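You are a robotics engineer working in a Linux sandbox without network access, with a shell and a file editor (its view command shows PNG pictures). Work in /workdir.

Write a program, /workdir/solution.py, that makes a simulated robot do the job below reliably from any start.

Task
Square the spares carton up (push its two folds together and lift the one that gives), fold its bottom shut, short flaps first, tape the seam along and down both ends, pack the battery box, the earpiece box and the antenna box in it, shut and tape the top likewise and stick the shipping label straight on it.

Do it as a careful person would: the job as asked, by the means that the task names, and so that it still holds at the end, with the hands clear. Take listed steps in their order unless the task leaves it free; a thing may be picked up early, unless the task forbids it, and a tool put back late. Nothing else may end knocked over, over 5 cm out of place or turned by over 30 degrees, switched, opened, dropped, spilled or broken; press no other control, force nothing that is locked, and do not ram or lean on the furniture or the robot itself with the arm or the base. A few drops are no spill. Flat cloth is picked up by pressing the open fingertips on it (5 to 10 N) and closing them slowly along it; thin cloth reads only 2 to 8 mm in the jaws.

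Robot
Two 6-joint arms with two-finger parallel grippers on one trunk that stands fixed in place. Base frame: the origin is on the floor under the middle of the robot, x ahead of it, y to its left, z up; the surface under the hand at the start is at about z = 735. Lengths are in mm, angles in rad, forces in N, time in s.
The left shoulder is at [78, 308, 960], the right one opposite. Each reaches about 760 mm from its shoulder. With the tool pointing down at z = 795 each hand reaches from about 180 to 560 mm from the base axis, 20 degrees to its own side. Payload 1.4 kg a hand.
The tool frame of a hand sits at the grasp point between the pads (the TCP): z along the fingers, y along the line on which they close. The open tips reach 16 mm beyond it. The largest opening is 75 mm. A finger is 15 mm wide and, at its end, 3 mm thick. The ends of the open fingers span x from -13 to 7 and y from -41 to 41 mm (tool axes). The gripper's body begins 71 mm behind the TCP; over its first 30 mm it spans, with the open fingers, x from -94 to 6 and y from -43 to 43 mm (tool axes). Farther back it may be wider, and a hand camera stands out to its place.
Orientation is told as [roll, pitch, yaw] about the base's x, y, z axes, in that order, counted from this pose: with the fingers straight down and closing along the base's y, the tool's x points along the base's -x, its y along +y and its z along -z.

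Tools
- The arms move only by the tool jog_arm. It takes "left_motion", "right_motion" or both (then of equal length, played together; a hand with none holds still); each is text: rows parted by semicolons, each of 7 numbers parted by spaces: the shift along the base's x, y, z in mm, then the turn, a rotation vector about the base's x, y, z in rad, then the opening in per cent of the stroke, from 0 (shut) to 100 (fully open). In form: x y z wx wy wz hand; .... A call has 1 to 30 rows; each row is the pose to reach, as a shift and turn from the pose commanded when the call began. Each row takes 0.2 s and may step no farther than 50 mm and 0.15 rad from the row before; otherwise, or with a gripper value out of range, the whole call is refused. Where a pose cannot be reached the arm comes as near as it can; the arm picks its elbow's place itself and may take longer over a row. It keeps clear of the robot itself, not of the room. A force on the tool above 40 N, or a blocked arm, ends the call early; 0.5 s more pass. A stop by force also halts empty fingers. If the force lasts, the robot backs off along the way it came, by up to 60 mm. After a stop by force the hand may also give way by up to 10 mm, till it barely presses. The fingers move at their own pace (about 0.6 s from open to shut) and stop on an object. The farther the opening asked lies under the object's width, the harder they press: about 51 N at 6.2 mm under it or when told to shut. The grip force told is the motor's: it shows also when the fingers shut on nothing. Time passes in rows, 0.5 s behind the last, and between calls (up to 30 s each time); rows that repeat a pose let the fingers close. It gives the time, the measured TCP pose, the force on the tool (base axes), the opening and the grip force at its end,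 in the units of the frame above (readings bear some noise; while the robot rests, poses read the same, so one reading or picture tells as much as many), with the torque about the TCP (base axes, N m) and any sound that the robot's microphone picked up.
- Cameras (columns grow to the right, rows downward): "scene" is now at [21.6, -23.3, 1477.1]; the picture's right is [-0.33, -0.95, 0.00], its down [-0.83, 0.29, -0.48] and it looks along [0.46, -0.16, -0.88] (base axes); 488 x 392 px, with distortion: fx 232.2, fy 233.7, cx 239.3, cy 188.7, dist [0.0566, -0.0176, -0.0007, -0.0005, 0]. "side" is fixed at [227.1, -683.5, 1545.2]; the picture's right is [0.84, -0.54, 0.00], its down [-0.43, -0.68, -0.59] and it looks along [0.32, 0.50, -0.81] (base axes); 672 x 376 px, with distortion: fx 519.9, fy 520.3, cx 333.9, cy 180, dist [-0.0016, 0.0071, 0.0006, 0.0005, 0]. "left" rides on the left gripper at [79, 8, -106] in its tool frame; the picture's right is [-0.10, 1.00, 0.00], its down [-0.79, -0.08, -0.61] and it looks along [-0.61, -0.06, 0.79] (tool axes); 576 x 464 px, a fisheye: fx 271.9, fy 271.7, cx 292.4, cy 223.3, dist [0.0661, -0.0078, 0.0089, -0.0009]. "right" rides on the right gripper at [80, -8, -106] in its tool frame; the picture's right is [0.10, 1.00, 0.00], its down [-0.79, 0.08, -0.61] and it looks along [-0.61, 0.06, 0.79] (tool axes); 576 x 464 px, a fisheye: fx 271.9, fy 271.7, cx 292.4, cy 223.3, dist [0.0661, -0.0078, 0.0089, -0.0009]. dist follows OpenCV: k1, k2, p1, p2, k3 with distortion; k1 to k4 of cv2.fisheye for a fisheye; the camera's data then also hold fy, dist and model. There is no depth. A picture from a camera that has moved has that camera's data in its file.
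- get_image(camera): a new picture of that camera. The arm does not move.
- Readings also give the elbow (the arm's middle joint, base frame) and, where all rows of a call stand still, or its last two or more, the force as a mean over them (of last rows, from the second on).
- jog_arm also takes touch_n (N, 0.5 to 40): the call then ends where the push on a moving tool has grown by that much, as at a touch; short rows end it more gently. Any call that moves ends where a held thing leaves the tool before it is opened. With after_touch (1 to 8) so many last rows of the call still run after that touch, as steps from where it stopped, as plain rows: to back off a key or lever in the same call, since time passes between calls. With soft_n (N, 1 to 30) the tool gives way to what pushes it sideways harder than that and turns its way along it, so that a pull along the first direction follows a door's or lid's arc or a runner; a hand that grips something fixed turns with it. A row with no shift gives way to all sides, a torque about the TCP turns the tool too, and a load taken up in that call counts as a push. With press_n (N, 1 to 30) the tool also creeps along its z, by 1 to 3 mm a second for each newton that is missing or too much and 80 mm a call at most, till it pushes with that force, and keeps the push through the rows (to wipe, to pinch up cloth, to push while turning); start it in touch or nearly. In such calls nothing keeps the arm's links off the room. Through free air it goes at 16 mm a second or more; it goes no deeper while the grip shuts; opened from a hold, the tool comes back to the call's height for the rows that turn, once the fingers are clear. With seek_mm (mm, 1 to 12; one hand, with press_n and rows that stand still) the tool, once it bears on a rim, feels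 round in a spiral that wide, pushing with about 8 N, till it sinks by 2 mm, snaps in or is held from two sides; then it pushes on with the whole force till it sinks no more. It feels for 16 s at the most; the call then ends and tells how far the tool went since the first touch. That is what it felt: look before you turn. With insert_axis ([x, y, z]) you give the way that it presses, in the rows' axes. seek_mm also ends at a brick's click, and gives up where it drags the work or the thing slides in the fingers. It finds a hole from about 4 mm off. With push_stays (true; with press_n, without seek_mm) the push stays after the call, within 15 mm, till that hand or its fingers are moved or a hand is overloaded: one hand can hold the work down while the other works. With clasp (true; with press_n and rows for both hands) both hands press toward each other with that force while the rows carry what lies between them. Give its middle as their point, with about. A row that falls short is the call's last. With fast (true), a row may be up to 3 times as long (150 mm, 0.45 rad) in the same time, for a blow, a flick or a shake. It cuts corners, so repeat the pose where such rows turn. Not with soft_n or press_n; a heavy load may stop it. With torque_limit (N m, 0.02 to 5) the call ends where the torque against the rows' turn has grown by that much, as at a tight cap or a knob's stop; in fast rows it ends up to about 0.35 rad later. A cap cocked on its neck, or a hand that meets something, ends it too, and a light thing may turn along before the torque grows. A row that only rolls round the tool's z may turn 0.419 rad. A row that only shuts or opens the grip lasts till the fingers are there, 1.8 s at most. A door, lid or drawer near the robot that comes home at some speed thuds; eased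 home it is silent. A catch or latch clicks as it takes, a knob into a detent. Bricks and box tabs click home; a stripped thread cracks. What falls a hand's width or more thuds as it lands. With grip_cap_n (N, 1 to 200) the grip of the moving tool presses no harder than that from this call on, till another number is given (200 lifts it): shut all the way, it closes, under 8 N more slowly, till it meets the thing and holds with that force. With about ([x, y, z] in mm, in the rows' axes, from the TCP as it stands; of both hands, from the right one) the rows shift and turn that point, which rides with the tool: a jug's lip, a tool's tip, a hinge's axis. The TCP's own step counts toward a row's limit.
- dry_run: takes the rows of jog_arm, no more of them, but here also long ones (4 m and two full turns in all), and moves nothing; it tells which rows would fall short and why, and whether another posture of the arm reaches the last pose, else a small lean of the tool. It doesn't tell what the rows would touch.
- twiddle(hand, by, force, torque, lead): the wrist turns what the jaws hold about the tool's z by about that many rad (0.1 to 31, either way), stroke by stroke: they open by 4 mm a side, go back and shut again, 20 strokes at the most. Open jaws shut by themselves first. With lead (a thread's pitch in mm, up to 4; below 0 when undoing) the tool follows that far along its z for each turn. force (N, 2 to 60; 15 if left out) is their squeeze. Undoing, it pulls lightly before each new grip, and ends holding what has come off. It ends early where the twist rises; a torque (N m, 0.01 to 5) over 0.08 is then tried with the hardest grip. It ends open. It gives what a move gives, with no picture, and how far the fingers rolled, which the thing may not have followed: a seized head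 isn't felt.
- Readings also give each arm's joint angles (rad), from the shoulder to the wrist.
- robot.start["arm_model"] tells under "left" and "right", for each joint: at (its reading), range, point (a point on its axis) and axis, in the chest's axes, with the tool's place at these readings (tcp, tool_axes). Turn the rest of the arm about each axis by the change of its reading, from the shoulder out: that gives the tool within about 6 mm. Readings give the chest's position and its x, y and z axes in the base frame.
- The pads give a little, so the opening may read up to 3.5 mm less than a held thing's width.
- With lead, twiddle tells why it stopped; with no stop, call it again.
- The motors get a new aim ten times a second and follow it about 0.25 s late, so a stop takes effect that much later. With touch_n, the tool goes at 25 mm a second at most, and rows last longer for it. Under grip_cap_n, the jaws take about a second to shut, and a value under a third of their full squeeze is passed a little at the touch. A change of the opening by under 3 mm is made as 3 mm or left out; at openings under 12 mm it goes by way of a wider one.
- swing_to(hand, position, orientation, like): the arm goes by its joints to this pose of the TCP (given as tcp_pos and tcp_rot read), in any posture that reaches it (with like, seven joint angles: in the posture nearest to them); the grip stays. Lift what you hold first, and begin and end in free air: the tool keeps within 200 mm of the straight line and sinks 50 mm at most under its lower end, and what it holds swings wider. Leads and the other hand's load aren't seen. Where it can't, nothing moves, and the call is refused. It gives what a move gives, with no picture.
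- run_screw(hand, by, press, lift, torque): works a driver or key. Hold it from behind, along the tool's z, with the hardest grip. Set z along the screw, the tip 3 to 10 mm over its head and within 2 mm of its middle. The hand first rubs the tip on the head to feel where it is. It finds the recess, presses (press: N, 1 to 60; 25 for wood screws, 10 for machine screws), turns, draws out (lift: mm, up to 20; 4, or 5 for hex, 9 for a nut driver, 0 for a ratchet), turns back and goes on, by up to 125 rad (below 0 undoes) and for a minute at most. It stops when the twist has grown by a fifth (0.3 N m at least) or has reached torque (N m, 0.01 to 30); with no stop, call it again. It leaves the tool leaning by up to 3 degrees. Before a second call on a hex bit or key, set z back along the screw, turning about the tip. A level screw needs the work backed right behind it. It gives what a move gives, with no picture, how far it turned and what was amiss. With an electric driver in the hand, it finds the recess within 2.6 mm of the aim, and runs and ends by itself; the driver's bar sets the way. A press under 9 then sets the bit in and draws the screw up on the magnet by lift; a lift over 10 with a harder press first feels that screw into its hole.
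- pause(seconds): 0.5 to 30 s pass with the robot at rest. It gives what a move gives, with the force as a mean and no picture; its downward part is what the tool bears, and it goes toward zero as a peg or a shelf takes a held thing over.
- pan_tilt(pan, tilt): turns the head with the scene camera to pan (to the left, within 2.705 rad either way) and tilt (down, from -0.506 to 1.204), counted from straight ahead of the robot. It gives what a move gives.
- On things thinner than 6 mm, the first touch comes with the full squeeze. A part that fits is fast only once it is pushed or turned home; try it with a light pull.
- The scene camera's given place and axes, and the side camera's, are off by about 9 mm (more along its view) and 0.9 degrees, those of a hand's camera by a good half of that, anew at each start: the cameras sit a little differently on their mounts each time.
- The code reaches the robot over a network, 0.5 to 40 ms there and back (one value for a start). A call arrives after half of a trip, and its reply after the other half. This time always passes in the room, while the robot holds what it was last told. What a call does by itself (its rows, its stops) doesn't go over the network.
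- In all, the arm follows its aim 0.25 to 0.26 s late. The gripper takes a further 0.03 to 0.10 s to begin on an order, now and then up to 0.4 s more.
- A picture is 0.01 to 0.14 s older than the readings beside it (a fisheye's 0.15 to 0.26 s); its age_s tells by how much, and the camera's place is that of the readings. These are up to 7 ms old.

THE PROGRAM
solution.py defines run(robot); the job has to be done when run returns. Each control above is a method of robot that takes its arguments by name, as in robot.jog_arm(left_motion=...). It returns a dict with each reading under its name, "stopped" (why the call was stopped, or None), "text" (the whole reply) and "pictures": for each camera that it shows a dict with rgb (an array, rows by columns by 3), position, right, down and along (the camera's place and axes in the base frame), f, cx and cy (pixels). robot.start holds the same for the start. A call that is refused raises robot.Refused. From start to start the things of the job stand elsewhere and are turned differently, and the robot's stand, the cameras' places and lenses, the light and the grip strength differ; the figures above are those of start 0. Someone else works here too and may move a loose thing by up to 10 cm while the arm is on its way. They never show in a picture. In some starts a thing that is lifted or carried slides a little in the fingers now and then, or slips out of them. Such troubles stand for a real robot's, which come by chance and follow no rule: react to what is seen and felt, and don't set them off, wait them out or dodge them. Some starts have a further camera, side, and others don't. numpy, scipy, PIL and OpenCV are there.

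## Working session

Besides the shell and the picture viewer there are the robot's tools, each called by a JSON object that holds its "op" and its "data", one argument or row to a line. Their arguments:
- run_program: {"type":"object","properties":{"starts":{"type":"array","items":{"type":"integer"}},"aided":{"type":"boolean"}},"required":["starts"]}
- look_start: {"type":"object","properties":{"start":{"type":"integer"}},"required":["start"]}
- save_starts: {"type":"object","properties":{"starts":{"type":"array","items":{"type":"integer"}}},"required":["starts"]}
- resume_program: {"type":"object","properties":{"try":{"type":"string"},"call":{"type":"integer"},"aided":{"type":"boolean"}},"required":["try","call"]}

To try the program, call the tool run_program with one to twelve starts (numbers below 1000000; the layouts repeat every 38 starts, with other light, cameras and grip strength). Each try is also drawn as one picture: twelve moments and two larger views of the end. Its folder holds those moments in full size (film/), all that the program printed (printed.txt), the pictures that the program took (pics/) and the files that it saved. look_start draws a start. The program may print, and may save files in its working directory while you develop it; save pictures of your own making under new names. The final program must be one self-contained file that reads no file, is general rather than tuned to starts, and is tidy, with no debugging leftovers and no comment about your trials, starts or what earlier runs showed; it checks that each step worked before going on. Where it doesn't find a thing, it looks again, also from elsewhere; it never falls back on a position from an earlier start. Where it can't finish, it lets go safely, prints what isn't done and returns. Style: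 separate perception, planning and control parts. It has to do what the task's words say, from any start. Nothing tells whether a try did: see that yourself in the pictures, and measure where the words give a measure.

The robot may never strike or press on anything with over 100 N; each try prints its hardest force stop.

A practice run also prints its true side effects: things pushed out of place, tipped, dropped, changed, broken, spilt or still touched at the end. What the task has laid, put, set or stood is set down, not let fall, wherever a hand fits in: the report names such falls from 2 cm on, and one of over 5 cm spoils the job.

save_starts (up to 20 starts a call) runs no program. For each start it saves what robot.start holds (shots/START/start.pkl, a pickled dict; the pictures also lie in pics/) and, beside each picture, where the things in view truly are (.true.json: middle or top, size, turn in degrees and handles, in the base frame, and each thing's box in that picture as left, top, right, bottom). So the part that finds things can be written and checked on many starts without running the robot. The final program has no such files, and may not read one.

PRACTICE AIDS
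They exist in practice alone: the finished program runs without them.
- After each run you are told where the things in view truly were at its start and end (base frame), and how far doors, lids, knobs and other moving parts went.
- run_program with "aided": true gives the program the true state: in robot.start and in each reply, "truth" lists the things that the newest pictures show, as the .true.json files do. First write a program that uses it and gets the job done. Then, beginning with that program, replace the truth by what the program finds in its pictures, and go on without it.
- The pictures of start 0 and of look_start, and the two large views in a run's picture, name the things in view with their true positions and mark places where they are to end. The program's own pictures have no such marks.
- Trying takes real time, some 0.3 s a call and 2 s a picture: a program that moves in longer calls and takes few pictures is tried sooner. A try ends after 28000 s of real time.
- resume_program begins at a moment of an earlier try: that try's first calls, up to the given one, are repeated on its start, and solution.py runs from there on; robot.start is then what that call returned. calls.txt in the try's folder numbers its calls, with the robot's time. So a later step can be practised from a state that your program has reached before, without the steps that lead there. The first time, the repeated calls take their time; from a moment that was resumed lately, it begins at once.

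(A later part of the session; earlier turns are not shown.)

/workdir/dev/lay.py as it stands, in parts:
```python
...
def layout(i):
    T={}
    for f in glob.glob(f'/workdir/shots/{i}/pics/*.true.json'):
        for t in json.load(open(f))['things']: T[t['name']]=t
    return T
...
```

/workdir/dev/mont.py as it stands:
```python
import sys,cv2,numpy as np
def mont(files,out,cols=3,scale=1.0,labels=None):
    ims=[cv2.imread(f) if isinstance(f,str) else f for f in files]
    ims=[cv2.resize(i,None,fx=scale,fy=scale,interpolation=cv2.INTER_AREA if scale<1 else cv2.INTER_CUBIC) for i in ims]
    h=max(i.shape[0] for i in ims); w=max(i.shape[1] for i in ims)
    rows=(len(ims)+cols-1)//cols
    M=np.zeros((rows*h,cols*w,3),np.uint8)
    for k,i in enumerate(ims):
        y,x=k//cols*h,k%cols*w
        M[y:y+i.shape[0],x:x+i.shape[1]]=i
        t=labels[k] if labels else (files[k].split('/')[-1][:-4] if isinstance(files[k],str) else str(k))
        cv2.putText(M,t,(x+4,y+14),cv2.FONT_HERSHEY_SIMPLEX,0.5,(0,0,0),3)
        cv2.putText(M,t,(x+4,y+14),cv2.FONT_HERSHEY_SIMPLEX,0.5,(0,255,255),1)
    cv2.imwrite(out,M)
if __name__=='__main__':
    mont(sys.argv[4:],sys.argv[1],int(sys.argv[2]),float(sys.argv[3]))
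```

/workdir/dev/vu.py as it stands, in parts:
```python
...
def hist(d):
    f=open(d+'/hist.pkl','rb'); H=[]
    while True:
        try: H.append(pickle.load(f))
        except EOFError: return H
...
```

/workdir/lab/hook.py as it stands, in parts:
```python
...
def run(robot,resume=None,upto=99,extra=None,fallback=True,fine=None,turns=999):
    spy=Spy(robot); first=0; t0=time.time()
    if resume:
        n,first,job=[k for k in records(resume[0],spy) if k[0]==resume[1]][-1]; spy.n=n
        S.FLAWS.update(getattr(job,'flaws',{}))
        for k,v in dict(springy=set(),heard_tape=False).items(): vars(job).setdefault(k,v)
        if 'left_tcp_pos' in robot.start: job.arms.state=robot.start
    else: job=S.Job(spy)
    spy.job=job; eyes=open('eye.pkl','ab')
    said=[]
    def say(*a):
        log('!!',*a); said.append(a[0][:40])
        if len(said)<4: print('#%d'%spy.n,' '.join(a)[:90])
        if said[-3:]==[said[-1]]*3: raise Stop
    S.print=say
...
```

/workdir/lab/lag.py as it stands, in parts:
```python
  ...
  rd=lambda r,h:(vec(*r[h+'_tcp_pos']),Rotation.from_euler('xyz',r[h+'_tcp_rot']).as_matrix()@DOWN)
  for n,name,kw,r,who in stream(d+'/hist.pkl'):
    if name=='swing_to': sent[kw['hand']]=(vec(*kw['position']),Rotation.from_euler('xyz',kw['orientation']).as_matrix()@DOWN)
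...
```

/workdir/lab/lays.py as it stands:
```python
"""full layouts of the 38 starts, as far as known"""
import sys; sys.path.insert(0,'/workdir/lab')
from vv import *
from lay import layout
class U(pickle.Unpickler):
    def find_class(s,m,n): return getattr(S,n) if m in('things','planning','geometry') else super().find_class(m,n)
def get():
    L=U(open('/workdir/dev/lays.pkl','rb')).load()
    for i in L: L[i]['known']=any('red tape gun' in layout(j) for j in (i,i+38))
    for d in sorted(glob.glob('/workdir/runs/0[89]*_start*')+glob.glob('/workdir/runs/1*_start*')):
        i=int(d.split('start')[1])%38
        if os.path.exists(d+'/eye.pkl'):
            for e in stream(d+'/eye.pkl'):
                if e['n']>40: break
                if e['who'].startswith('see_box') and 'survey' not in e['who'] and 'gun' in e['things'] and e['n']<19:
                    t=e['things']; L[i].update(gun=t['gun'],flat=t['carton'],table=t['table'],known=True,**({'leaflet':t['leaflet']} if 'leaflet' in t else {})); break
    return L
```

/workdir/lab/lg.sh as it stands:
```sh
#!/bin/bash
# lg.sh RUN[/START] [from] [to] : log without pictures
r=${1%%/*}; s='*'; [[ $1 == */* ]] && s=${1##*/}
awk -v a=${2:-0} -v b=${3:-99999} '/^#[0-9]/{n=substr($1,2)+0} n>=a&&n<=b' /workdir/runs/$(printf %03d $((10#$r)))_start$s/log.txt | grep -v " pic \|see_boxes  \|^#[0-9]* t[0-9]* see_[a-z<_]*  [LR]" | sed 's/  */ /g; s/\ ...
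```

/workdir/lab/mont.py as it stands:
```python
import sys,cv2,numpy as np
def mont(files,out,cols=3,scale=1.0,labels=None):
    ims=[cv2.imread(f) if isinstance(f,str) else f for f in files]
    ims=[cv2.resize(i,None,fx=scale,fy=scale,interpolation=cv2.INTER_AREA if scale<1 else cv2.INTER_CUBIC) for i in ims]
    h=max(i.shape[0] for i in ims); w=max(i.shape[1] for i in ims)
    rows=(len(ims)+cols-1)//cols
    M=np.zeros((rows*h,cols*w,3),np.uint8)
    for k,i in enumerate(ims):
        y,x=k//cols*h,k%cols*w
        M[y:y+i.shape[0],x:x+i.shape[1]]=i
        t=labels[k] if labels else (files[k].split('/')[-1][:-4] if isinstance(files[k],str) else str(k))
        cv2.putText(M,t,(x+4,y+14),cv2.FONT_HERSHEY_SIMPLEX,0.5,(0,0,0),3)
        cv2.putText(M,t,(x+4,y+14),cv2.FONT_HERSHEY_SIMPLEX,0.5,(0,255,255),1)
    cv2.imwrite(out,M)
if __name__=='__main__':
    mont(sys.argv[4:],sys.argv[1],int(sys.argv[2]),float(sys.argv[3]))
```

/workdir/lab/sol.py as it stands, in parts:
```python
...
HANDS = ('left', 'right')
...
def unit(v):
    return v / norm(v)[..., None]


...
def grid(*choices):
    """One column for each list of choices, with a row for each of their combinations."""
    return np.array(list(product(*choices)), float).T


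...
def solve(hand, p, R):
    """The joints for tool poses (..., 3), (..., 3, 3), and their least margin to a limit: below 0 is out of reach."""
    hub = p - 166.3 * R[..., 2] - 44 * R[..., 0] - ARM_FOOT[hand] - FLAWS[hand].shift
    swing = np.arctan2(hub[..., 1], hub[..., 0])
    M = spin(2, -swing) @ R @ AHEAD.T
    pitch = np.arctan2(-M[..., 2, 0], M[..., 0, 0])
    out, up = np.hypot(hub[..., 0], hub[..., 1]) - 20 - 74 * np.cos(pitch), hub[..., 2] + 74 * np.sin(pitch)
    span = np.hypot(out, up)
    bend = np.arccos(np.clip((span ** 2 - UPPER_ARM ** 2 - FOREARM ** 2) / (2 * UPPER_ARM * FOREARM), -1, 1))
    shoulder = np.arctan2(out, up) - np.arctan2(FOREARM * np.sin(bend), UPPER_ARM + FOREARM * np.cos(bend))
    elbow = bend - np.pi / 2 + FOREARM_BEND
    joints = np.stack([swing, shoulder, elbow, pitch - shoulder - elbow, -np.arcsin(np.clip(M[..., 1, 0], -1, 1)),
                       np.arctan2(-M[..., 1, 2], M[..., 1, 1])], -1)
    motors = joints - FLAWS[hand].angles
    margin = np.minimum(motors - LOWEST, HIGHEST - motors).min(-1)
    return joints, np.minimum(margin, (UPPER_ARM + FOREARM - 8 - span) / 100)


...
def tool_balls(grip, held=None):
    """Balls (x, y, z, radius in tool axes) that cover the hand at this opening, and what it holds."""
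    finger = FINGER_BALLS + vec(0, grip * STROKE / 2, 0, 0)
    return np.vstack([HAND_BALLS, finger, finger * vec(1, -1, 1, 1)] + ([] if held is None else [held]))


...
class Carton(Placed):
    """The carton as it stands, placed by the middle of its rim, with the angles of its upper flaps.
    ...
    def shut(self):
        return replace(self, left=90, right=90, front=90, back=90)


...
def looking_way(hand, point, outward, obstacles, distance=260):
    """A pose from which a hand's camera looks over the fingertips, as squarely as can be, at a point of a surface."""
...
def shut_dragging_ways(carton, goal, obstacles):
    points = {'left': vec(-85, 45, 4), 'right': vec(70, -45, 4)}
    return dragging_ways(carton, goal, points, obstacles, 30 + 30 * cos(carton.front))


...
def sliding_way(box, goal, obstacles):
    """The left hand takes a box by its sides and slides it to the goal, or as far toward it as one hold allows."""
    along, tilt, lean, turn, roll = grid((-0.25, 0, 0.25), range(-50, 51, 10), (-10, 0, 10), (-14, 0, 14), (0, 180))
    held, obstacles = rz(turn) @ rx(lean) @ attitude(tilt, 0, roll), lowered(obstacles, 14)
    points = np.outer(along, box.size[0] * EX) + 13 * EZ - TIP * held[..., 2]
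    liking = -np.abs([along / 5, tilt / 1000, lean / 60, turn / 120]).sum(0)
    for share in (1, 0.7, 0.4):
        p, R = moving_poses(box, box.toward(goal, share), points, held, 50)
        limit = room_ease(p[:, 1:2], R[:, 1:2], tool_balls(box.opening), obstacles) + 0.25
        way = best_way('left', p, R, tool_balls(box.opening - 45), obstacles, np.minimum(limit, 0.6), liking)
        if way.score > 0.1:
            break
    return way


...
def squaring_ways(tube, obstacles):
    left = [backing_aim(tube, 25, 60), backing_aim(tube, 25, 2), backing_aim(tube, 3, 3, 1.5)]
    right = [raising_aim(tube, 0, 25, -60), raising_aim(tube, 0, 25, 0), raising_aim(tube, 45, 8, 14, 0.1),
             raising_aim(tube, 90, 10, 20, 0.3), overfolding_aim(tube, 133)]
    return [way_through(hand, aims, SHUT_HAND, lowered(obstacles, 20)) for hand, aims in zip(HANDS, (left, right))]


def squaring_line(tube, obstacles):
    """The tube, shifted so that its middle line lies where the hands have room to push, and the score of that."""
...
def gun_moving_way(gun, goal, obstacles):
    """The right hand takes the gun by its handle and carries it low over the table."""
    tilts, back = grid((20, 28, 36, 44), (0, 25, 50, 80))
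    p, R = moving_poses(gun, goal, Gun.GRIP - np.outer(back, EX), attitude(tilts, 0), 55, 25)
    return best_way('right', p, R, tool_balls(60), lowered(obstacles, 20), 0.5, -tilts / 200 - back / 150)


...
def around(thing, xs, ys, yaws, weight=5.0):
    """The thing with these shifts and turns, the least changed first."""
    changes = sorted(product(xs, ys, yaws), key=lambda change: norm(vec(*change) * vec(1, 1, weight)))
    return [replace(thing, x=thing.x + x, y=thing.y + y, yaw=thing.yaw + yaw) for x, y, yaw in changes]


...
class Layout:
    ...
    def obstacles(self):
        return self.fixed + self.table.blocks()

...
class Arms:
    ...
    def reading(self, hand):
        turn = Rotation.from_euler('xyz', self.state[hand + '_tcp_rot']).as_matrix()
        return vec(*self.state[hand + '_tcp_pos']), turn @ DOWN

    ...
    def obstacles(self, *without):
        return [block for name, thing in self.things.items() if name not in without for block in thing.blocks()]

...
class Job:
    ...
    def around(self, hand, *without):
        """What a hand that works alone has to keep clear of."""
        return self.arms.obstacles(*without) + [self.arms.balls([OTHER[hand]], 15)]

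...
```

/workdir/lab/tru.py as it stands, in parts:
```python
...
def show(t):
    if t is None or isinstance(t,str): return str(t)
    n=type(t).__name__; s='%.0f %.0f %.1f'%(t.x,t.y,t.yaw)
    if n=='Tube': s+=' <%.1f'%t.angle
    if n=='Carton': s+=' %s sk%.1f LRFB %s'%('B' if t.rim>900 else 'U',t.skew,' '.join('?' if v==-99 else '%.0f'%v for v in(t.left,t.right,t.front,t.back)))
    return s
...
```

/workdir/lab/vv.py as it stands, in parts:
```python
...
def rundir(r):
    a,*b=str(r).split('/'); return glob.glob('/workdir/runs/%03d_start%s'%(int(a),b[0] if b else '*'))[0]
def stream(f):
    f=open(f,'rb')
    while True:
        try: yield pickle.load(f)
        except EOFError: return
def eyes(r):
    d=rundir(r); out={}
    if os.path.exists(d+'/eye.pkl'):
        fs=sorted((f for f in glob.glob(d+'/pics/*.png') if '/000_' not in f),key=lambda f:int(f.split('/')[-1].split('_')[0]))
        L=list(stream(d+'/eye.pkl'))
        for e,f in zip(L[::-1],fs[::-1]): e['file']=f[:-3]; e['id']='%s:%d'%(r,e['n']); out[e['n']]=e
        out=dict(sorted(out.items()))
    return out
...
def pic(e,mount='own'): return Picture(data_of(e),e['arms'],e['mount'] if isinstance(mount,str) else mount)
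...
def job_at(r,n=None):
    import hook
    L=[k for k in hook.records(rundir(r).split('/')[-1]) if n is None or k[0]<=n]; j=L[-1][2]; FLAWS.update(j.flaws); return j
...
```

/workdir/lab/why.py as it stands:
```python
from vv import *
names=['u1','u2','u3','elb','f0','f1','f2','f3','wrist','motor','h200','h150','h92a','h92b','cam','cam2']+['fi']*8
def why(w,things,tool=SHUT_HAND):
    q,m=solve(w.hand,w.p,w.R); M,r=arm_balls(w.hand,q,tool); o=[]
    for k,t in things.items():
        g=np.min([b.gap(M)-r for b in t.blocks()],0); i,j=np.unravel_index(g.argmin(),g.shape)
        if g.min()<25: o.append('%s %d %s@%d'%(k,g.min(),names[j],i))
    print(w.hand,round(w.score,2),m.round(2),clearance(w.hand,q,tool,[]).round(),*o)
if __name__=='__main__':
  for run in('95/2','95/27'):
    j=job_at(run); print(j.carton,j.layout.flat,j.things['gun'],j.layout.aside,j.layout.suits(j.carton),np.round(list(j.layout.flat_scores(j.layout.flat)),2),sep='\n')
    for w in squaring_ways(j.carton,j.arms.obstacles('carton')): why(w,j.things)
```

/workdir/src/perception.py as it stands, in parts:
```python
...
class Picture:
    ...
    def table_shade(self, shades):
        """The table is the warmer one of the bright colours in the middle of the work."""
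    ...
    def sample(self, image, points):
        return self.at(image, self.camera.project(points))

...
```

View /tmp/v.png

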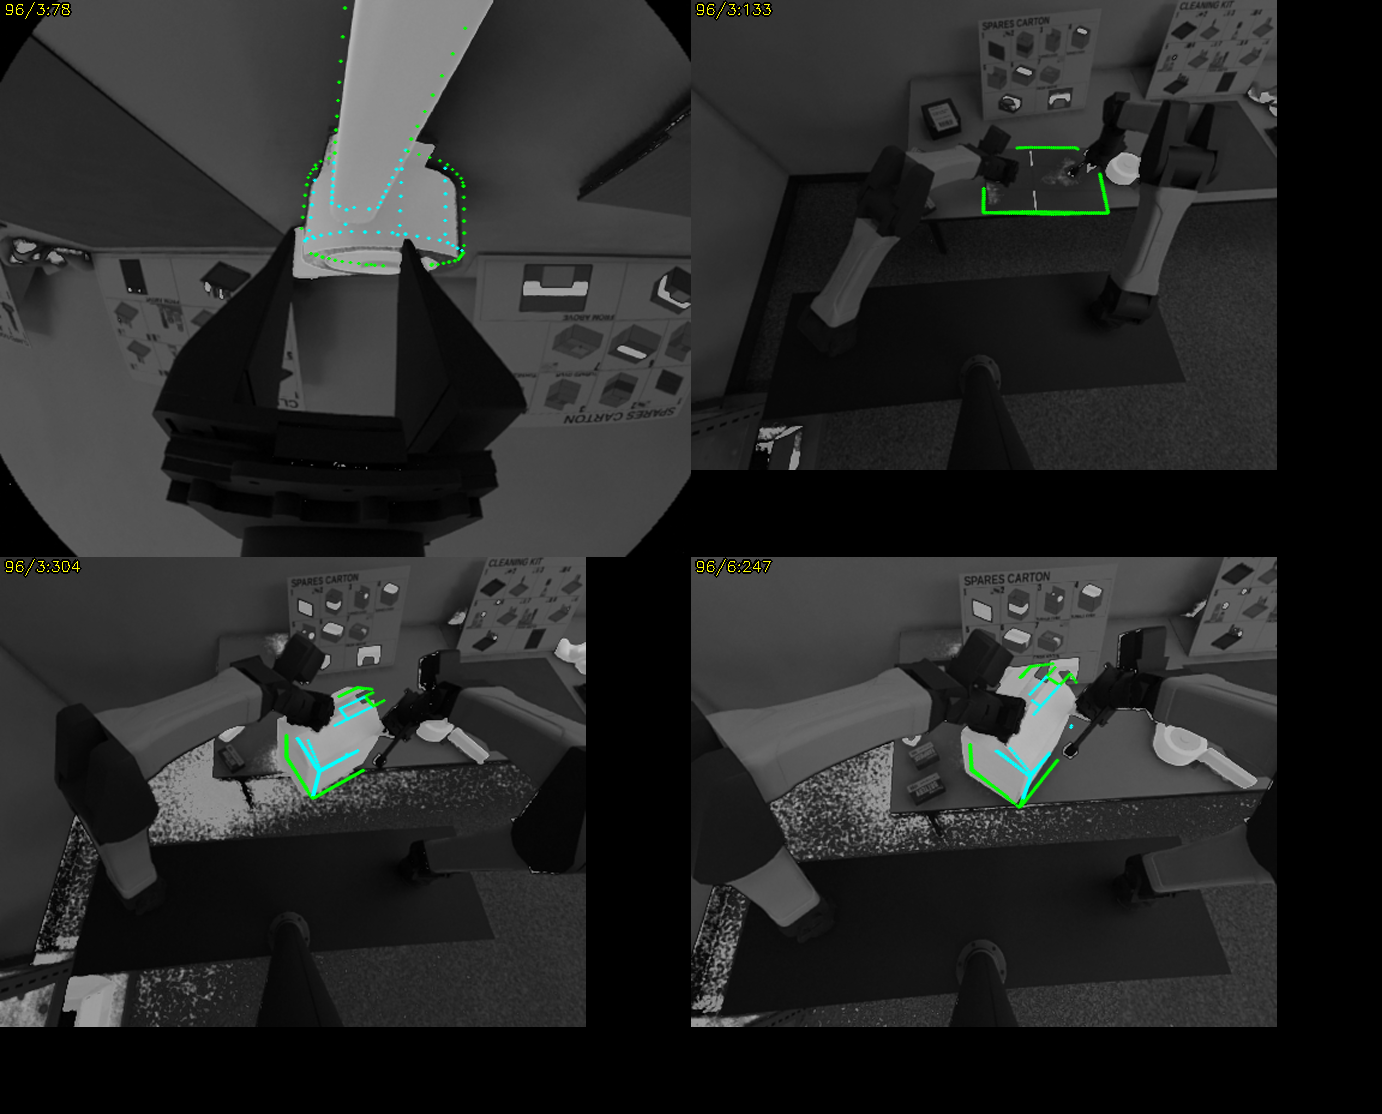

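```bash
cd /workdir; export OMP_NUM_THREADS=1 PYTHONPATH=$PYTHONPATH:lab:tmp; W=190 lab/lg.sh 96/3 297 310; W=190 lab/lg.sh 96/6 265 283; cat > tmp/a.py <<'E'
from why import *
for r,n in (('96/3',304),('96/6',247),('96/18',337)):
    e=eyes(r)[n]; j=job_at(r,n); K=e['things']['carton']; j.things.update(e['things'])
    ws=shut_dragging_ways(K,j.layout.taping[K.rim],j.arms.obstacles('carton'))
    for w in ws.values(): why(replace(w,p=w.p[:1],R=w.R[:1]),j.things); print(w.R[0][:,2]@K.R, w.R[0][:,0]@K.R)
np.set_printoptions(precision=2)
for r in ('96/3','96/6','94/4','96/0'):
    sh=[]
    for n,e in eyes(r).items():
        if e['cam']=='scene':
            P=pic(e); logs = np.log(cv2.GaussianBlur(P.rgb, (0, 0), 0.6) + 4); shades = np.dstack([logs[..., 0] - logs[..., 1], logs[..., 1] - logs[..., 2], logs[..., 1]])
            pts=grid(range(-40,140,10),range(-200,-80,10),[910]).T
            sh.append(np.r_[P.table_shade(shades),np.median(P.sample(shades,pts),0)])
    sh=np.array(sh); print(r,len(sh)); print(np.percentile(sh,(0,5,50,95,100),0))
E
python3 tmp/a.py
```

```text
#297 t553 let_go R[447 -634 812] F[-5 6 0] w56.3 
== 5 tape the bottom @297 t553 cpu50 real624
#299 t557 see_carton swing_to L[326 384 1012] F[-2 0 -1] w74.8 
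 SEE carton 442 -179 -63.8 B sk-2.3 LRFB 85 94 54 55 | true 439 -176 -64.0 B sk-0.9 LRFB ? 91 53 53
#302 t565 drag L[427 -78 998] F[1 -1 1] | 440 -178 -64.0 B sk-0.9 LRFB 88 91 53 53
#303 t567 drag R[401 -270 938] F[-4 1 -2] | 448 -150 -64.0 B sk-1.8 LRFB 89 91 53 53
!! Trouble: the carton is not where it was.
#305 t568 let_go L[427 -78 998] F[-1 1 0] 
#306 t569 let_go L[414 -53 1036] F[-5 5 -4] 
#307 t571 let_go L[410 -43 1113] F[-3 3 -4] 
#308 t572 let_go R[401 -268 938] F[0 0 0] 
#309 t573 let_go R[381 -276 986] F[2 1 0] 
#310 t574 let_go R[375 -282 1060] F[-1 1 -2] 
== 5 tape the bottom @310 t574 cpu51 real640
#265 t509 let_go R[429 -242 1052] F[-2 2 -2] 
== 5 tape the bottom @265 t509 cpu39 real589
 SEE carton 456 -105 -35.9 B sk-3.4 LRFB 89 88 54 54 | true 451 -103 -36.0 B sk-2.3 LRFB 89 ? 53 ?
#269 t518 drag L[406 -12 984] F[4 -2 1] | 454 -105 -36.0 B sk-2.3 LRFB 89 89 53 53
#270 t521 drag R[462 -194 942] F[-2 -2 0] | 456 -83 -35.0 B sk-2.3 LRFB 89 89 53 54
#272 t523 drag L[414 -16 954] F[2 -3 4] R[485 -184 937] F[-5 -2 11] | 472 -72 -31.0 B sk-2.0 LRFB 89 89 57 76
#273 t524 drag L[412 -11 943] F[3 -2 6] R[486 -182 935] F[-6 -2 14] | 474 -70 -31.0 B sk-2.0 LRFB 89 90 62 83
#274 t525 drag L[414 -33 936] F[-5 4 2] R[499 -202 935] F[-4 1 13] | 478 -88 -27.0 B sk-1.9 LRFB 90 90 66 90
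#275 t526 drag L[424 -50 936] F[-3 4 3] R[467 -246 865] F[3 0 0] | 487 -102 -26.0 B sk-2.3 LRFB 90 90 58 90
!! Trouble: the fingertips slipped off the carton.
#276 t527 let_go L[430 -52 944] F[-1 1 1] | 490 -104 -26.0 B sk-2.3 LRFB 90 90 53 84
#277 t528 let_go L[414 -25 982] F[1 -2 -2] | 487 -104 -26.0 B sk-1.0 LRFB 89 88 53 53
#278 t530 let_go L[404 -14 1050] F[0 0 -1] 
#279 t531 let_go R[474 -232 887] F[-2 -1 -3] 
#280 t532 let_go R[452 -250 931] F[3 -1 0] 
#281 t534 let_go R[444 -256 1004] F[-1 0 -3] 
!! Not done: tape the bottom; turn the carton over; pack the boxes; fold the top shut; tape the top; stick the label on; put the tape gun back
#282 t536 stand_clear R[277 -540 956] F[2 -2 1] 
#283 t540 stand_clear L[328 374 999] F[4 0 2] | wall [448.0, -181.0, 871.0] -26.0
== END @283 t540 cpu39 real617
left 1.65 [0.8] [148.] carton 8 fi@0
[ 0.6  0.  -0.8] [-0.4  0.8 -0.3]
right 1.65 [0.7] [182.] carton 12 fi@0
[ 0.1  0.5 -0.9] [-0.9 -0.3 -0.2]
left 1.65 [0.8] [140.] carton 8 fi@0
[ 0.6 -0.2 -0.8] [-0.1  0.9 -0.3]
right 1.65 [1.] [202.] carton 14 fi@0
[ 0.3  0.6 -0.8] [-0.9  0.1 -0.3]
left 1.65 [0.6] [156.] carton 10 fi@0
[ 0.6  0.1 -0.8] [ 0.2 -1.   0. ]
right 1.65 [0.9] [199.] carton 12 fi@0
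[-0.   0.6 -0.8] [-1. -0. -0.]
96/3 66
[[ 0.09  0.22  4.68 -0.02  0.01  3.83]
 [ 0.09  0.23  4.97 -0.02  0.01  3.91]
 [ 0.09  0.24  5.01 -0.01  0.02  3.95]
 [ 0.09  0.25  5.09 -0.01  0.02  4.02]
 [ 0.21  0.38  5.14 -0.01  0.02  4.07]]
96/6 51
[[0.14 0.25 5.17 0.05 0.05 4.06]
 [0.14 0.26 5.17 0.05 0.05 4.13]
 [0.14 0.27 5.19 0.05 0.06 4.2 ]
 [0.15 0.28 5.25 0.06 0.06 4.25]
 [0.15 0.28 5.27 0.06 0.06 4.3 ]]
94/4 95
[[ 0.08  0.23  5.24 -0.02  0.04  4.28]
 [ 0.08  0.23  5.24 -0.02  0.04  4.38]
 [ 0.08  0.25  5.28 -0.02  0.04  4.43]
 [ 0.09  0.25  5.36 -0.02  0.04  4.47]
 [ 0.09  0.26  5.39 -0.02  0.05  4.5 ]]
96/0 71
[[0.1  0.23 5.24 0.03 0.05 4.27]
 [0.11 0.24 5.3  0.03 0.05 4.36]
 [0.13 0.25 5.33 0.03 0.05 4.37]
 [0.13 0.26 5.39 0.03 0.05 4.45]
 [0.13 0.27 5.43 0.04 0.06 4.47]]
```

```bash
cd /workdir; export OMP_NUM_THREADS=1 PYTHONPATH=$PYTHONPATH:lab:tmp; cat > tmp/a.py <<'E'
from vv import *
seen={}
for d in sorted(glob.glob('/workdir/runs/*/hist.pkl')):
    H=[h for h in stream(d) if len(h)>3 and isinstance(h[3],dict) and 'left_tcp_pos' in h[3]]
    for i,h in enumerate(H):
        r=h[3]; tr_=r.get('stopped') or next((k for k in r if 'out of reach' in k),None)
        if tr_ and h[1]=='jog_arm' and 0<i<len(H)-1:
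            idle=[x for x in HANDS if x+'_motion' not in h[2]]
            if not idle: continue
            x=idle[0]; kind=re.sub(r'[\d.]+','',tr_)[:75].replace('left hand','').replace('right hand','')
            a,b,c=(np.array(H[j][3][x+'_tcp_pos']) for j in(i-1,i,i+1))
            seen.setdefault(kind,[]).append('%s#%d %s %s'%(d.split('/')[-2].replace('_start','/'),h[0],(b-a).round().astype(int),(c-b).round().astype(int) if x+'_motion' not in H[i+1][2] else ''))
for k,v in seen.items(): print(k,len(v)); print('   ',*v[-7:],sep=' ; ')
print([h[3]['text'] for h in stream(rundir('96/6')+'/hist.pkl') if h[3].get('stopped')][0][:600])
E
python3 tmp/a.py
```

```text
 out of reach, approached as far as the arm can 29
    ; 095/6#194 [1 1 0]  ; 095/6#195 [0 0 0]  ; 095/6#197 [0 0 0] [-3 -2  0] ; 095/7#190 [2 1 0]  ; 095/7#191 [0 0 0]  ; 095/7#193 [0 0 0] [-1 -1  0] ; 096/5#341 [0 0 0] [0 0 0]
stopped in row  (): the force on the tool passed its limit at  N  1
    ; 078/14#202 [0 0 0] 
stopped in row  (): the held thing left the tool; the commanded po 2
    ; 080/14#147 [0 0 0] [0 0 0] ; 093/1#455 [0 0 0] [0 0 0]
stopped in row  (): the held thing left the tool; the commanded p 4
    ; 083/1#24 [0 0 0] [0 0 0] ; 089/1#334 [0 0 0] [0 0 0] ; 094/0#341 [0 0 0] [0 0 0] ; 096/0#311 [0 0 0] [0 1 0]
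stopped in row  (): the arm was blocked (hand on something outside 13
    ; 096/3#285 [-11  -3 -18]  ; 096/5#217 [ -7  -6 -15]  ; 096/5#244 [ -7  -6 -15]  ; 096/6#201 [ -8  -5 -16]  ; 096/6#228 [ -9  -5 -14]  ; 096/7#217 [ -7  -6 -16]  ; 096/7#244 [ -8  -6 -16] Traceback (most recent call last):
  File "/workdir/tmp/a.py", line 14, in <module>
    print([h[3]['text'] for h in stream(rundir('96/6')+'/hist.pkl') if h[3].get('stopped')][0][:600])
           ~~~~^^^^^^^^
KeyError: 'text'
```

```bash
cd /workdir; grep -h "STOP" runs/*/log.txt | sed 's/.*STOP//; s/[0-9.]\+//g; s/|.*//; s/left hand/hand/; s/right hand/hand/' | cut -c1-330 | sort | uniq -c | sort -rn | head -8; W=230 lab/lg.sh 96/27 113 134;  W=230 lab/lg.sh 96/27 152 164
```

```text
     14  stopped in row  (hand): the arm was blocked (hand on something outside); the commanded pose is now the measured one {'stopped in row  (left hand)': 'the arm was blocked (hand on something outside); the commanded pose is now the measured one'} 
      5  stopped in row  (hand): the force on the tool passed its limit at  N (the readings are from after the stop); the commanded pose is now the measured one {'stopped in row  (left hand)': 'the force on the tool passed its limit at  N (the readings are from after the stop); the commanded pose is now the measured one'} 
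      4  stopped in row  (hand): the held thing left the tool; the commanded pose is now the measured one {'stopped in row  (right hand)': 'the held thing left the tool; the commanded pose is now the measured one'} 
      2  stopped in row  (hand): the held thing left the tool; the commanded pose is now the measured one {'stopped in row  (left hand)': 'the held thing left the tool; the commanded pose is now the measured one'} 
      1  stopped in row  (hand): the force on the tool passed its limit at  N (the readings are from after the stop); the commanded pose is now the measured one {'stops so far': ', the hardest at  N', 'stopped in row  (right hand)': 'the force on the tool passed its limit at  N (the readings are from after the stop); the commanded pose 
#113 t146 drag L[396 -158 797] F[5 -6 -1] R[391 -455 798] F[0 0 0] | 412 -220 -99.0 <2.0
== 2 square the carton up @113 t146 cpu22 real197
 SEE carton 414 -220 -98.1 <-0.2 | true 412 -220 -99.0 <2.0
 SEE battery box 400 138 31.0 | true 398 140 -147.0
 SEE earpiece box 520 172 36.5 | true 520 173 37.0
 SEE antenna box 277 129 135.8 | true 275 130 -44.0
#120 t159 raise_wall L[410 -74 810] F[-4 3 1] 
#121 t161 raise_wall R[351 -536 818] F[-5 2 0] 
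#123 t163 raise_wall L[406 -72 749] F[-3 4 6] R[348 -526 754] F[1 -1 2] 
#124 t164 raise_wall L[410 -89 750] F[-4 10 6] R[352 -507 753] F[5 -6 -2] | 413 -214 -99.0 <2.0
#125 t165 raise_wall L[409 -90 750] F[7 6 5] R[351 -505 753] F[1 -9 0] 
#126 t167 raise_wall L[408 -92 751] F[0 19 9] R[351 -502 752] F[-4 -15 0] 
#127 t168 raise_wall L[408 -96 752] F[-2 29 6] R[351 -499 755] F[-2 -27 -2] | 414 -214 -99.0 <3.2
#128 t170 raise_wall L[388 -122 756] F[0 -12 -2] R[353 -513 763] F[-1 2 3] STOP stopped in row 2 (left hand): the force on the tool passed its limit at 40 N (the readings are from after the stop); the commanded pose is now the mea
!! Trouble: a move ended early: stopped in row 2 (left hand): the force on the tool passed its limit at 40 N (the readings are from after the stop); the commanded pose is now the measured one.
#129 t170 let_go L[413 -98 756] F[2 -2 0] | 393 -223 -109.0 <2.0
#130 t172 let_go L[410 -69 795] F[2 -2 -2] | 384 -197 -110.0 <2.0
#131 t173 let_go L[408 -61 866] F[1 0 -1] 
#132 t174 let_go R[350 -502 762] F[1 -1 0] 
#133 t175 let_go R[345 -493 812] F[0 0 -2] 
#134 t177 let_go R[347 -493 887] F[-2 1 -3] 
== 2 square the carton up @134 t177 cpu26 real230
#152 t201 drag L[374 -159 802] F[-1 0 -1] R[414 -456 798] F[2 -1 -4] | 405 -223 -95.0 <2.0
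== 2 square the carton up @152 t201 cpu30 real259
 SEE carton 407 -223 -94.7 <-0.4 | true 405 -223 -95.0 <2.0
 SEE battery box 399 138 31.0 | true 398 140 -147.0
 SEE earpiece box 520 172 36.4 | true 520 173 37.0
 SEE antenna box 277 129 135.8 | true 275 130 -44.0
#159 t214 raise_wall L[394 -75 812] F[-1 0 3] 
#160 t216 raise_wall R[364 -541 821] F[0 -1 1] 
#162 t218 raise_wall L[391 -74 749] F[-3 4 6] R[361 -532 753] F[-2 1 2] 
#163 t219 raise_wall L[394 -83 750] F[1 0 -1] R[363 -523 755] F[-1 0 1] STOP stopped in row 2 (left hand): the force on the tool passed its limit at 40 N (the readings are from after the stop); the commanded pose is now the measur
!! Trouble: a move ended early: stopped in row 2 (left hand): the force on the tool passed its limit at 40 N (the readings are from after the stop); the commanded pose is now the measured one.
#164 t220 let_go L[394 -83 750] F[1 0 -1] 
```

```bash
cd /workdir; export OMP_NUM_THREADS=1 PYTHONPATH=$PYTHONPATH:lab:tmp; cat > tmp/a.py <<'E'
from why import *
np.set_printoptions(precision=2)
for n,name,kw,r,who in stream(rundir('96/27')+'/hist.pkl'):
    if n in(127,128,162,163,179,180):
        print(n,kw.get('left_motion','')[:330]); print('   ',r['left_joint angles'],r['left_wrist_force'],r['left_torque'],r['left_tcp_pos'],r['left_tcp_rot'],r['t'],r.get('stops so far'))
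j=job_at('96/27',163); e=eyes('96/27')[161]; j.things.update(e['things'])
for w in squaring_ways(squaring_line(j.carton,j.arms.obstacles('carton'))[0],j.arms.obstacles('carton')): why(w,j.things)
print(j.table)
E
python3 tmp/a.py; grep -H "force on the tool" runs/*/log.txt | grep STOP | cut -c1-170
```

```text
127 -3.4328 -8.9150 6.2523 -0.0319 -0.0036 -0.0163 0.0000; -7.1519 -17.6101 12.6466 -0.0637 -0.0068 -0.0333 0.0000; -11.1534 -26.0744 19.1721 -0.0952 -0.0097 -0.0508 0.0000; -15.4326 -34.2970 25.8176 -0.1266 -0.0123 -0.0691 0.0000; -19.9840 -42.2679 32.5719 -0.1577 -0.0146 -0.0879 0.0000
    [0.667, 1.033, 0.0, 1.342, 0.342, 1.154, 0.778] [-1.6, 28.7, 6.5] [0.17, -0.09, -0.06] [408.5, -96.4, 752.3] [-0.585, -0.033, 0.029] 168.3 None
128 0.0000 0.0000 0.0000 0.0000 -0.0000 0.0000 0.0000; 0.0000 0.0000 0.0000 0.0000 0.0000 0.0000 0.0000
    [0.726, 1.033, 0.0, 1.342, 0.305, 1.14, 0.791] [-0.3, -12.1, -1.5] [0.15, -0.17, 0.04] [388.4, -122.3, 756.2] [-0.618, -0.045, -0.023] 169.7 1, the hardest at 40 N
162 -0.7013 0.2428 -9.4004 0.0061 0.0023 0.0007 0.0000; -1.4397 0.5198 -18.7866 0.0122 0.0046 0.0013 0.0000; -2.2143 0.8303 -28.1583 0.0183 0.0068 0.0019 0.0000; -3.0243 1.1742 -37.5154 0.0244 0.0091 0.0026 0.0000; -3.8688 1.5510 -46.8577 0.0305 0.0113 0.0031 0.0000; -4.7472 1.9603 -56.1854 0.0366 0.0135 0.0037 0.0000; -5.6587 2.402
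    [0.661, 0.942, 0.0, 1.531, 0.264, 1.194, 0.834] [-3.3, 4.0, 5.5] [0.08, 0.01, 0.03] [390.7, -73.9, 748.9] [-0.546, -0.012, 0.098] 217.7 1, the hardest at 40 N
163 -0.5982 -14.9017 3.9726 -0.0241 -0.0075 -0.0074 0.0000; -1.4186 -29.8756 8.2318 -0.0486 -0.0150 -0.0152 0.0000
    [0.67, 0.96, 0.0, 1.496, 0.265, 1.192, 0.852] [1.1, -0.1, -0.8] [0.06, 0.01, 0.01] [394.1, -82.7, 750.3] [-0.559, -0.014, 0.103] 218.8 2, the hardest at 40 N
179 
    [0.637, 0.782, 0.0, 1.552, 0.374, 1.168, 0.813] [-0.8, 0.1, 0.3] [-0.01, -0.04, 0.02] [395.5, -66.4, 814.3] [-0.583, -0.031, 0.094] 240.3 2, the hardest at 40 N
180 
runs/078_start14/log.txt:#202 t464 fold_short_flap<fold_shut  R[ 510 -183  904] F[2 1 3] w0.0 STOP stopped in row 4 (right hand): the force on the tool passed its limit a
runs/094_start27/log.txt:#121 t141 raise_wall<square_up  L[419 -89 754] F[ 3 -1  0] w9.9 R[ 424 -523  756] F[-1  0  1] w0.0 STOP stopped in row 2 (left hand): the force o
runs/094_start27/log.txt:#143 t169 raise_wall<square_up  L[420 -94 754] F[-1  2  0] w0.0 R[ 432 -517  756] F[-1  0  2] w0.0 STOP stopped in row 5 (left hand): the force o
runs/094_start4/log.txt:#111 t126 raise_wall<square_up  L[433  30 759] F[0 0 2] w0.0 R[ 358 -412  755] F[-4  1  1] w0.0 STOP stopped in row 4 (left hand): the force on th
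runs/096_start27/log.txt:#128 t170 raise_wall<square_up  L[ 388 -122  756] F[  0 -12  -2] w0.0 R[ 353 -513  763] F[-1  2  3] w0.0 STOP stopped in row 2 (left hand): the f
runs/096_start27/log.txt:#163 t219 raise_wall<square_up  L[394 -83 750] F[ 1  0 -1] w0.0 R[ 363 -523  755] F[-1  0  1] w0.0 STOP stopped in row 2 (left hand): the force oTraceback (most recent call last):
  File "/workdir/tmp/a.py", line 5, in <module>
    print(n,kw.get('left_motion','')[:330]); print('   ',r['left_joint angles'],r['left_wrist_force'],r['left_torque'],r['left_tcp_pos'],r['left_tcp_rot'],r['t'],r.get('stops so far'))
                                                         ~^^^^^^^^^^^^^^^^^^^^^
KeyError: 'left_joint angles'
```

```bash
cd /workdir; W=170 lab/lg.sh 96/27 243 262; W=170 lab/lg.sh 96/27 276 332 | grep -v "^#[0-9]* t[0-9]* \(move\|take_gun\)[^|]*$" | sed 's/\. / /g; s/\.\]/]/g'
```

```text
#243 t431 unpinch L[466 -55 1033] F[2 -2 0] w44.6 
== 4 fold the bottom shut @243 t431 cpu46 real505
 SEE carton 482 -181 -40.6 B sk-1.8 LRFB 90 93 0 2 | true 478 -179 -41.0 B sk-2.3 LRFB 90 90 0 ?
#246 t438 fold_long_flap L[501 -65 1038] F[4 -2 1] | 480 -180 -41.0 B sk-2.3 LRFB 90 90 0 1
#247 t439 fold_long_flap L[499 -61 1012] F[-2 0 12] | 481 -180 -41.0 B sk-2.3 LRFB 90 90 0 -1
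#248 t441 fold_long_flap L[462 -108 996] F[-2 2 10] | 480 -184 -41.0 B sk-2.3 LRFB 90 90 0 38
#249 t442 fold_long_flap L[452 -114 963] F[-1 2 5] | 481 -183 -41.0 B sk-2.2 LRFB 90 90 0 65
#250 t442 fold_long_flap L[445 -109 939] F[0 0 10] | 478 -186 -43.0 B sk-0.5 LRFB 90 90 0 90
#251 t445 fold_long_flap L[447 -130 939] F[2 -3 14] 
#252 t452 fold_long_flap pause 
#253 t454 fold_long_flap L[461 -117 1037] F[3 -4 1] | 478 -186 -43.0 B sk-0.5 LRFB 90 90 0 53
== 4 fold the bottom shut @253 t454 cpu47 real528
 SEE carton 479 -187 -42.1 B sk-2.1 LRFB 90 93 0 27 | true 478 -187 -43.0 B sk-0.5 LRFB 90 90 0 ?
#256 t461 fold_long_flap L[500 -76 1033] F[-4 6 -1] | 478 -186 -43.0 B sk-0.5 LRFB 90 90 0 53
#257 t462 fold_long_flap L[481 -56 933] F[-1 1 1] | 478 -187 -43.0 B sk-0.9 LRFB 90 90 0 60
#258 t464 fold_long_flap L[450 -92 934] F[2 -3 4] | 462 -213 -36.0 B sk-2.3 LRFB 90 90 0 63
#259 t465 fold_long_flap L[448 -98 934] F[1 -2 2] | 461 -218 -36.0 B sk-2.3 LRFB 90 90 0 65
#260 t466 fold_long_flap L[445 -101 932] F[1 -1 8] | 459 -220 -36.0 B sk-2.3 LRFB 90 90 0 62
#261 t468 fold_long_flap L[403 -83 846] F[-5 5 -1] | 446 -247 -27.0 B sk-2.3 LRFB 90 90 0 53
!! Trouble: the fingertips slipped off the back flap.
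#262 t469 let_go L[450 -135 942] F[6 -6 0] | 446 -248 -27.0 B sk-2.3 LRFB 90 90 0 53
 SEE carton 446 -251 -30.0 B sk-1.9 LRFB 90 93 54 57 | true 445 -251 -30.0 B sk0.2 LRFB 90 90 53 53
== 5 tape the bottom @276 t501 cpu49 real573
 SEE carton 446 -251 -30.0 B sk-1.6 LRFB 90 93 54 56 | true 445 -251 -30.0 B sk0.2 LRFB 90 90 53 53
 SEE gun 374 -649 37.7 | true 371 -657 37.0
#279 t506 take_gun R[338 -706 833] F[-4 11 0] w44.6 | 445 -251 -30.0 B sk0.2 LRFB ? 90 53 ?
#281 t507 take_gun R[338 -708 762] F[0 0 2] w44.6 | 445 -251 -30.0 B sk0.2 LRFB ? ? 53 ?
#284 t511 tape R[342 -707 847] F[-2 7 -4] w21.8 | 445 -251 -30.0 B sk0.2 LRFB ? 90 53 ?
#285 t516 hold_seam L[362 -212 1015] F[-3 10 -3] w74.6 | 444 -250 -30.0 B sk0.2 LRFB 90 90 53 53
#287 t518 hold_seam L[362 -215 949] F[0 -3 9] w74.6 | 444 -252 -30.0 B sk0.2 LRFB 90 90 80 83
#288 t519 hold_seam L[359 -210 928] F[0 1 21] w74.6 | 444 -252 -30.0 B sk0.2 LRFB 90 90 90 90
#289 t527 sight R[514 -291 1171] F[0 0 -5] w21.8 
 ROLLER read [95.6 0.4 44.7] seen [98.2 -5.6 47.7] true [95.3 -3.9 56.3] [13.5 0.8 -0.1]
 aim [161.5 -60 14 ] read [161 -0 -61] F [0 -0 0] true [157 1 -51] [13 2 0] 
 aim [152.5 -60 14 ] read [154 0 -59] F [0 -0 0] true [150 0 -49] [13 2 2] 
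#294 t532 move R[546 -307 1068] F[10 -6 -4] w21.8 {'heard': 'rip'} | 443 -250 -30.0 B sk0.2 LRFB 90 90 90 90
 aim [136.5 -58 14 -7 ] read [131 4 -58] F [-6 -0 0] true [136 5 -45] [14 3 1] rip
#296 t534 move R[544 -305 1087] F[5 -3 -6] w21.8 {'heard': 'rip'} | 440 -250 -30.0 B sk0.2 LRFB 90 90 90 90
 aim [136.5 -32 15 -7 ] read [127 5 -39] F [-7 -1 2] true [136 7 -26] [13 3 -1] rip
#298 t535 move R[541 -303 1118] F[2 -1 -7] w21.8 {'heard': 'rip'} | 438 -248 -30.0 B sk0.2 LRFB 90 90 90 90
 aim [136.5 -10 15 -7 ] read [122 3 -8] F [-6 0 -0] true [134 6 6] [13 3 0] rip
#300 t539 move R[494 -282 1128] F[-4 3 -6] w21.8 {'heard': 'rip'} | 444 -252 -30.0 B sk0.2 LRFB 90 90 90 90
 aim [115.5 17 26 0 3 ] read [105 -7 6] F [-0 -0 -1] true [103 -6 18] [23 1 1] rip
 aim [113.5 17 26 0 7 ] read [110 -1 15] F [1 1 -8] true [108 2 18] [23 2 -0] 
 aim [90 17 29.5 -0.5 7.5] read [92 0 14] F [-0 0 -7] true [88 2 17] [28 2 -1] rip
 aim [50 17 35 -0.5 7.5] read [53 -0 13] F [-1 -0 -7] true [49 2 17] [34 2 -1] rip
#305 t546 run L[311 -149 970] F[2 -3 0] w74.6 
#306 t551 run L[463 -77 999] F[-5 2 0] 
 aim [10 17 36.9 -0.5 7.5] read [10 2 13] F [-1 -0 -7] true [8 4 17] [35 2 0] rip
 aim [-35 17 39 -0.5 7.5] read [-35 1 13] F [-1 -1 -7] true [-35 3 17] [38 1 2] rip
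 aim [-80 17 41.1 -0.5 7.5] read [-82 -2 10] F [-0 -0 -7] true [-82 -0 17] [41 1 1] rip, rip
#311 t559 run L[449 -170 926] F[1 -2 20] 
 aim [-112 17 42 0 6.5] read [-108 -4 11] F [-0 0 -6] true [-112 -3 17] [42 -0 1] rip
 aim [-128 17 42 0 6.5] read [-149 -27 -32] F [0 0 -2] true [-156 -25 -30] [36 -7 1] 
 aim [-142.5 -18 43 ] read [-141 1 -17] F [-1 -1 1] true [-149 1 -17] [43 1 2] 
 aim [-139.5 -18 43 ] read [-139 1 -17] F [-1 -1 1] true [-148 1 -17] [43 1 2] 
 aim [-136.5 -20 43 6.5 1.5] read [-124 -19 -24] F [4 0 -1] true [-136 -15 -24] [44 -1 0] rip
 aim [-136.5 -34 44 6.5 1 ] read [-123 -10 -35] F [4 -0 1] true [-137 -8 -35] [45 -1 0] rip
 aim [-136.5 -52 44 6.5 1 ] read [-124 -5 -49] F [6 2 -2] true [-134 -1 -48] [46 -0 0] 
 aim [-136.5 -52 41 6.5 1 ] read [-123 -2 -52] F [4 -0 0] true [-136 -1 -53] [42 -1 1] 
#320 t570 move R[249 -127 1045] F[-5 3 -5] w21.8 {'heard': 'snap'} | 445 -250 -30.0 B sk0.2 LRFB 90 90 90 90
 aim [-136.5 -52 38 6.5 1 ] read [-124 0 -51] F [4 -0 0] true [-138 1 -53] [39 0 1] snap
 aim [-171.5 50 35 ] read [-171 13 49] F [-1 -2 2] true [-181 11 49] [34 1 2] 
#322 t575 run L[473 -140 964] F[-1 0 -1] 
#323 t578 run L[326 376 1005] F[5 0 3] 
#324 t579 put_gun_back R[226 -104 1175] F[0 -1 -6] w21.8 
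#325 t587 put_gun_back R[377 -465 1037] F[-4 3 -6] w21.8 
#326 t589 put_gun_back R[341 -706 820] F[-3 8 -4] w21.8 | 445 -250 -30.0 B sk0.2 LRFB ? ? 90 ?
#327 t590 put_gun R[339 -706 790] F[0 0 -3] w21.8 
#328 t592 put_gun R[339 -707 765] F[-1 2 -3] w21.8 
#329 t594 put_gun R[337 -705 812] F[-1 1 -1] w44.9 
== 5 tape the bottom @329 t594 cpu55 real739
 SEE carton 447 -251 -30.0 B sk-1.5 LRFB 90 90 90 90 | true 445 -250 -30.0 B sk0.2 LRFB 90 90 90 90
 TAPED (-115.5, 0, 4) 1.0
 TAPED (-123.5, 0, -6) 1.0
!! Trouble: the right arm has no room to look at the tape.
== 5 tape the bottom @332 t598 cpu55 real743
```

```bash
cd /workdir; export OMP_NUM_THREADS=1 PYTHONPATH=$PYTHONPATH:lab:tmp; cat lab/laycache.py; cat > tmp/a.py <<'E'
from why import *
j=job_at('96/27',332); K=j.carton
for d in (160,200,260,320):
  for K in (j.carton, j.layout.taping[920].shut(), j.layout.taping[836].shut(), Carton(500,-145,-35).shut()):
    j.things['carton']=K
    w=looking_way('right', K.at(HALF_LONG, 0, -25), K.a, j.around('right'),d); c=w.p[0]+w.R[0]@HAND_CAMERA
    print(d,show(K)[:16],'%.2f'%(unit(c-K.at(HALF_LONG,0,-25))@K.a),end=' '); why(w,j.things,tool_balls(100))
E
python3 tmp/a.py
```

```text
from lays import *
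import pickle,multiprocessing as mp
def one(i):
    l=L[i]; return S.Layout(l['table'],l['leaflet'].blocks()+l['feeder'].blocks(),l['gun'],l['flat'])
L=get()
if __name__=='__main__': pickle.dump(mp.Pool(2).map(one,range(38)),open('/workdir/tmp/lay.pkl','wb'))
else: Y=pickle.load(open('/workdir/tmp/lay.pkl','rb'))
160 447 -251 -30.0 B 0.49 right 0.19 [0.1] [215.] carton 17 fi@0
160 490 -182 -41.0 B 0.62 right 0.23 [0.1] [227.] carton 17 fi@0
160 490 -182 -41.0 U 0.62 right 0.32 [0.4] [237.] carton 17 fi@0
160 500 -145 -35.0 B 0.49 right 0.19 [0.1] [220.]
200 500 -145 -35.0 B 0.51 right 0.21 [0.1] [225.]
200 490 -182 -41.0 B 0.52 right 0.22 [0.2] [228.] carton 14 fi@0
200 490 -182 -41.0 U 0.62 right 0.32 [0.2] [232.]
200 500 -145 -35.0 B 0.51 right 0.21 [0.1] [225.]
260 500 -145 -35.0 B 0.45 right 0.15 [0.1] [221.]
260 490 -182 -41.0 B 0.49 right 0.19 [0.2] [234.]
260 490 -182 -41.0 U 0.49 right 0.19 [0.2] [242.]
260 500 -145 -35.0 B 0.45 right 0.15 [0.1] [221.]
320 500 -145 -35.0 B 0.40 right 0.1 [0.2] [232.]
320 490 -182 -41.0 B 0.44 right 0.14 [0.2] [213.]
320 490 -182 -41.0 U 0.44 right 0.14 [0.2] [226.] gun 12 cam@0
320 500 -145 -35.0 B 0.40 right 0.1 [0.2] [232.]
```

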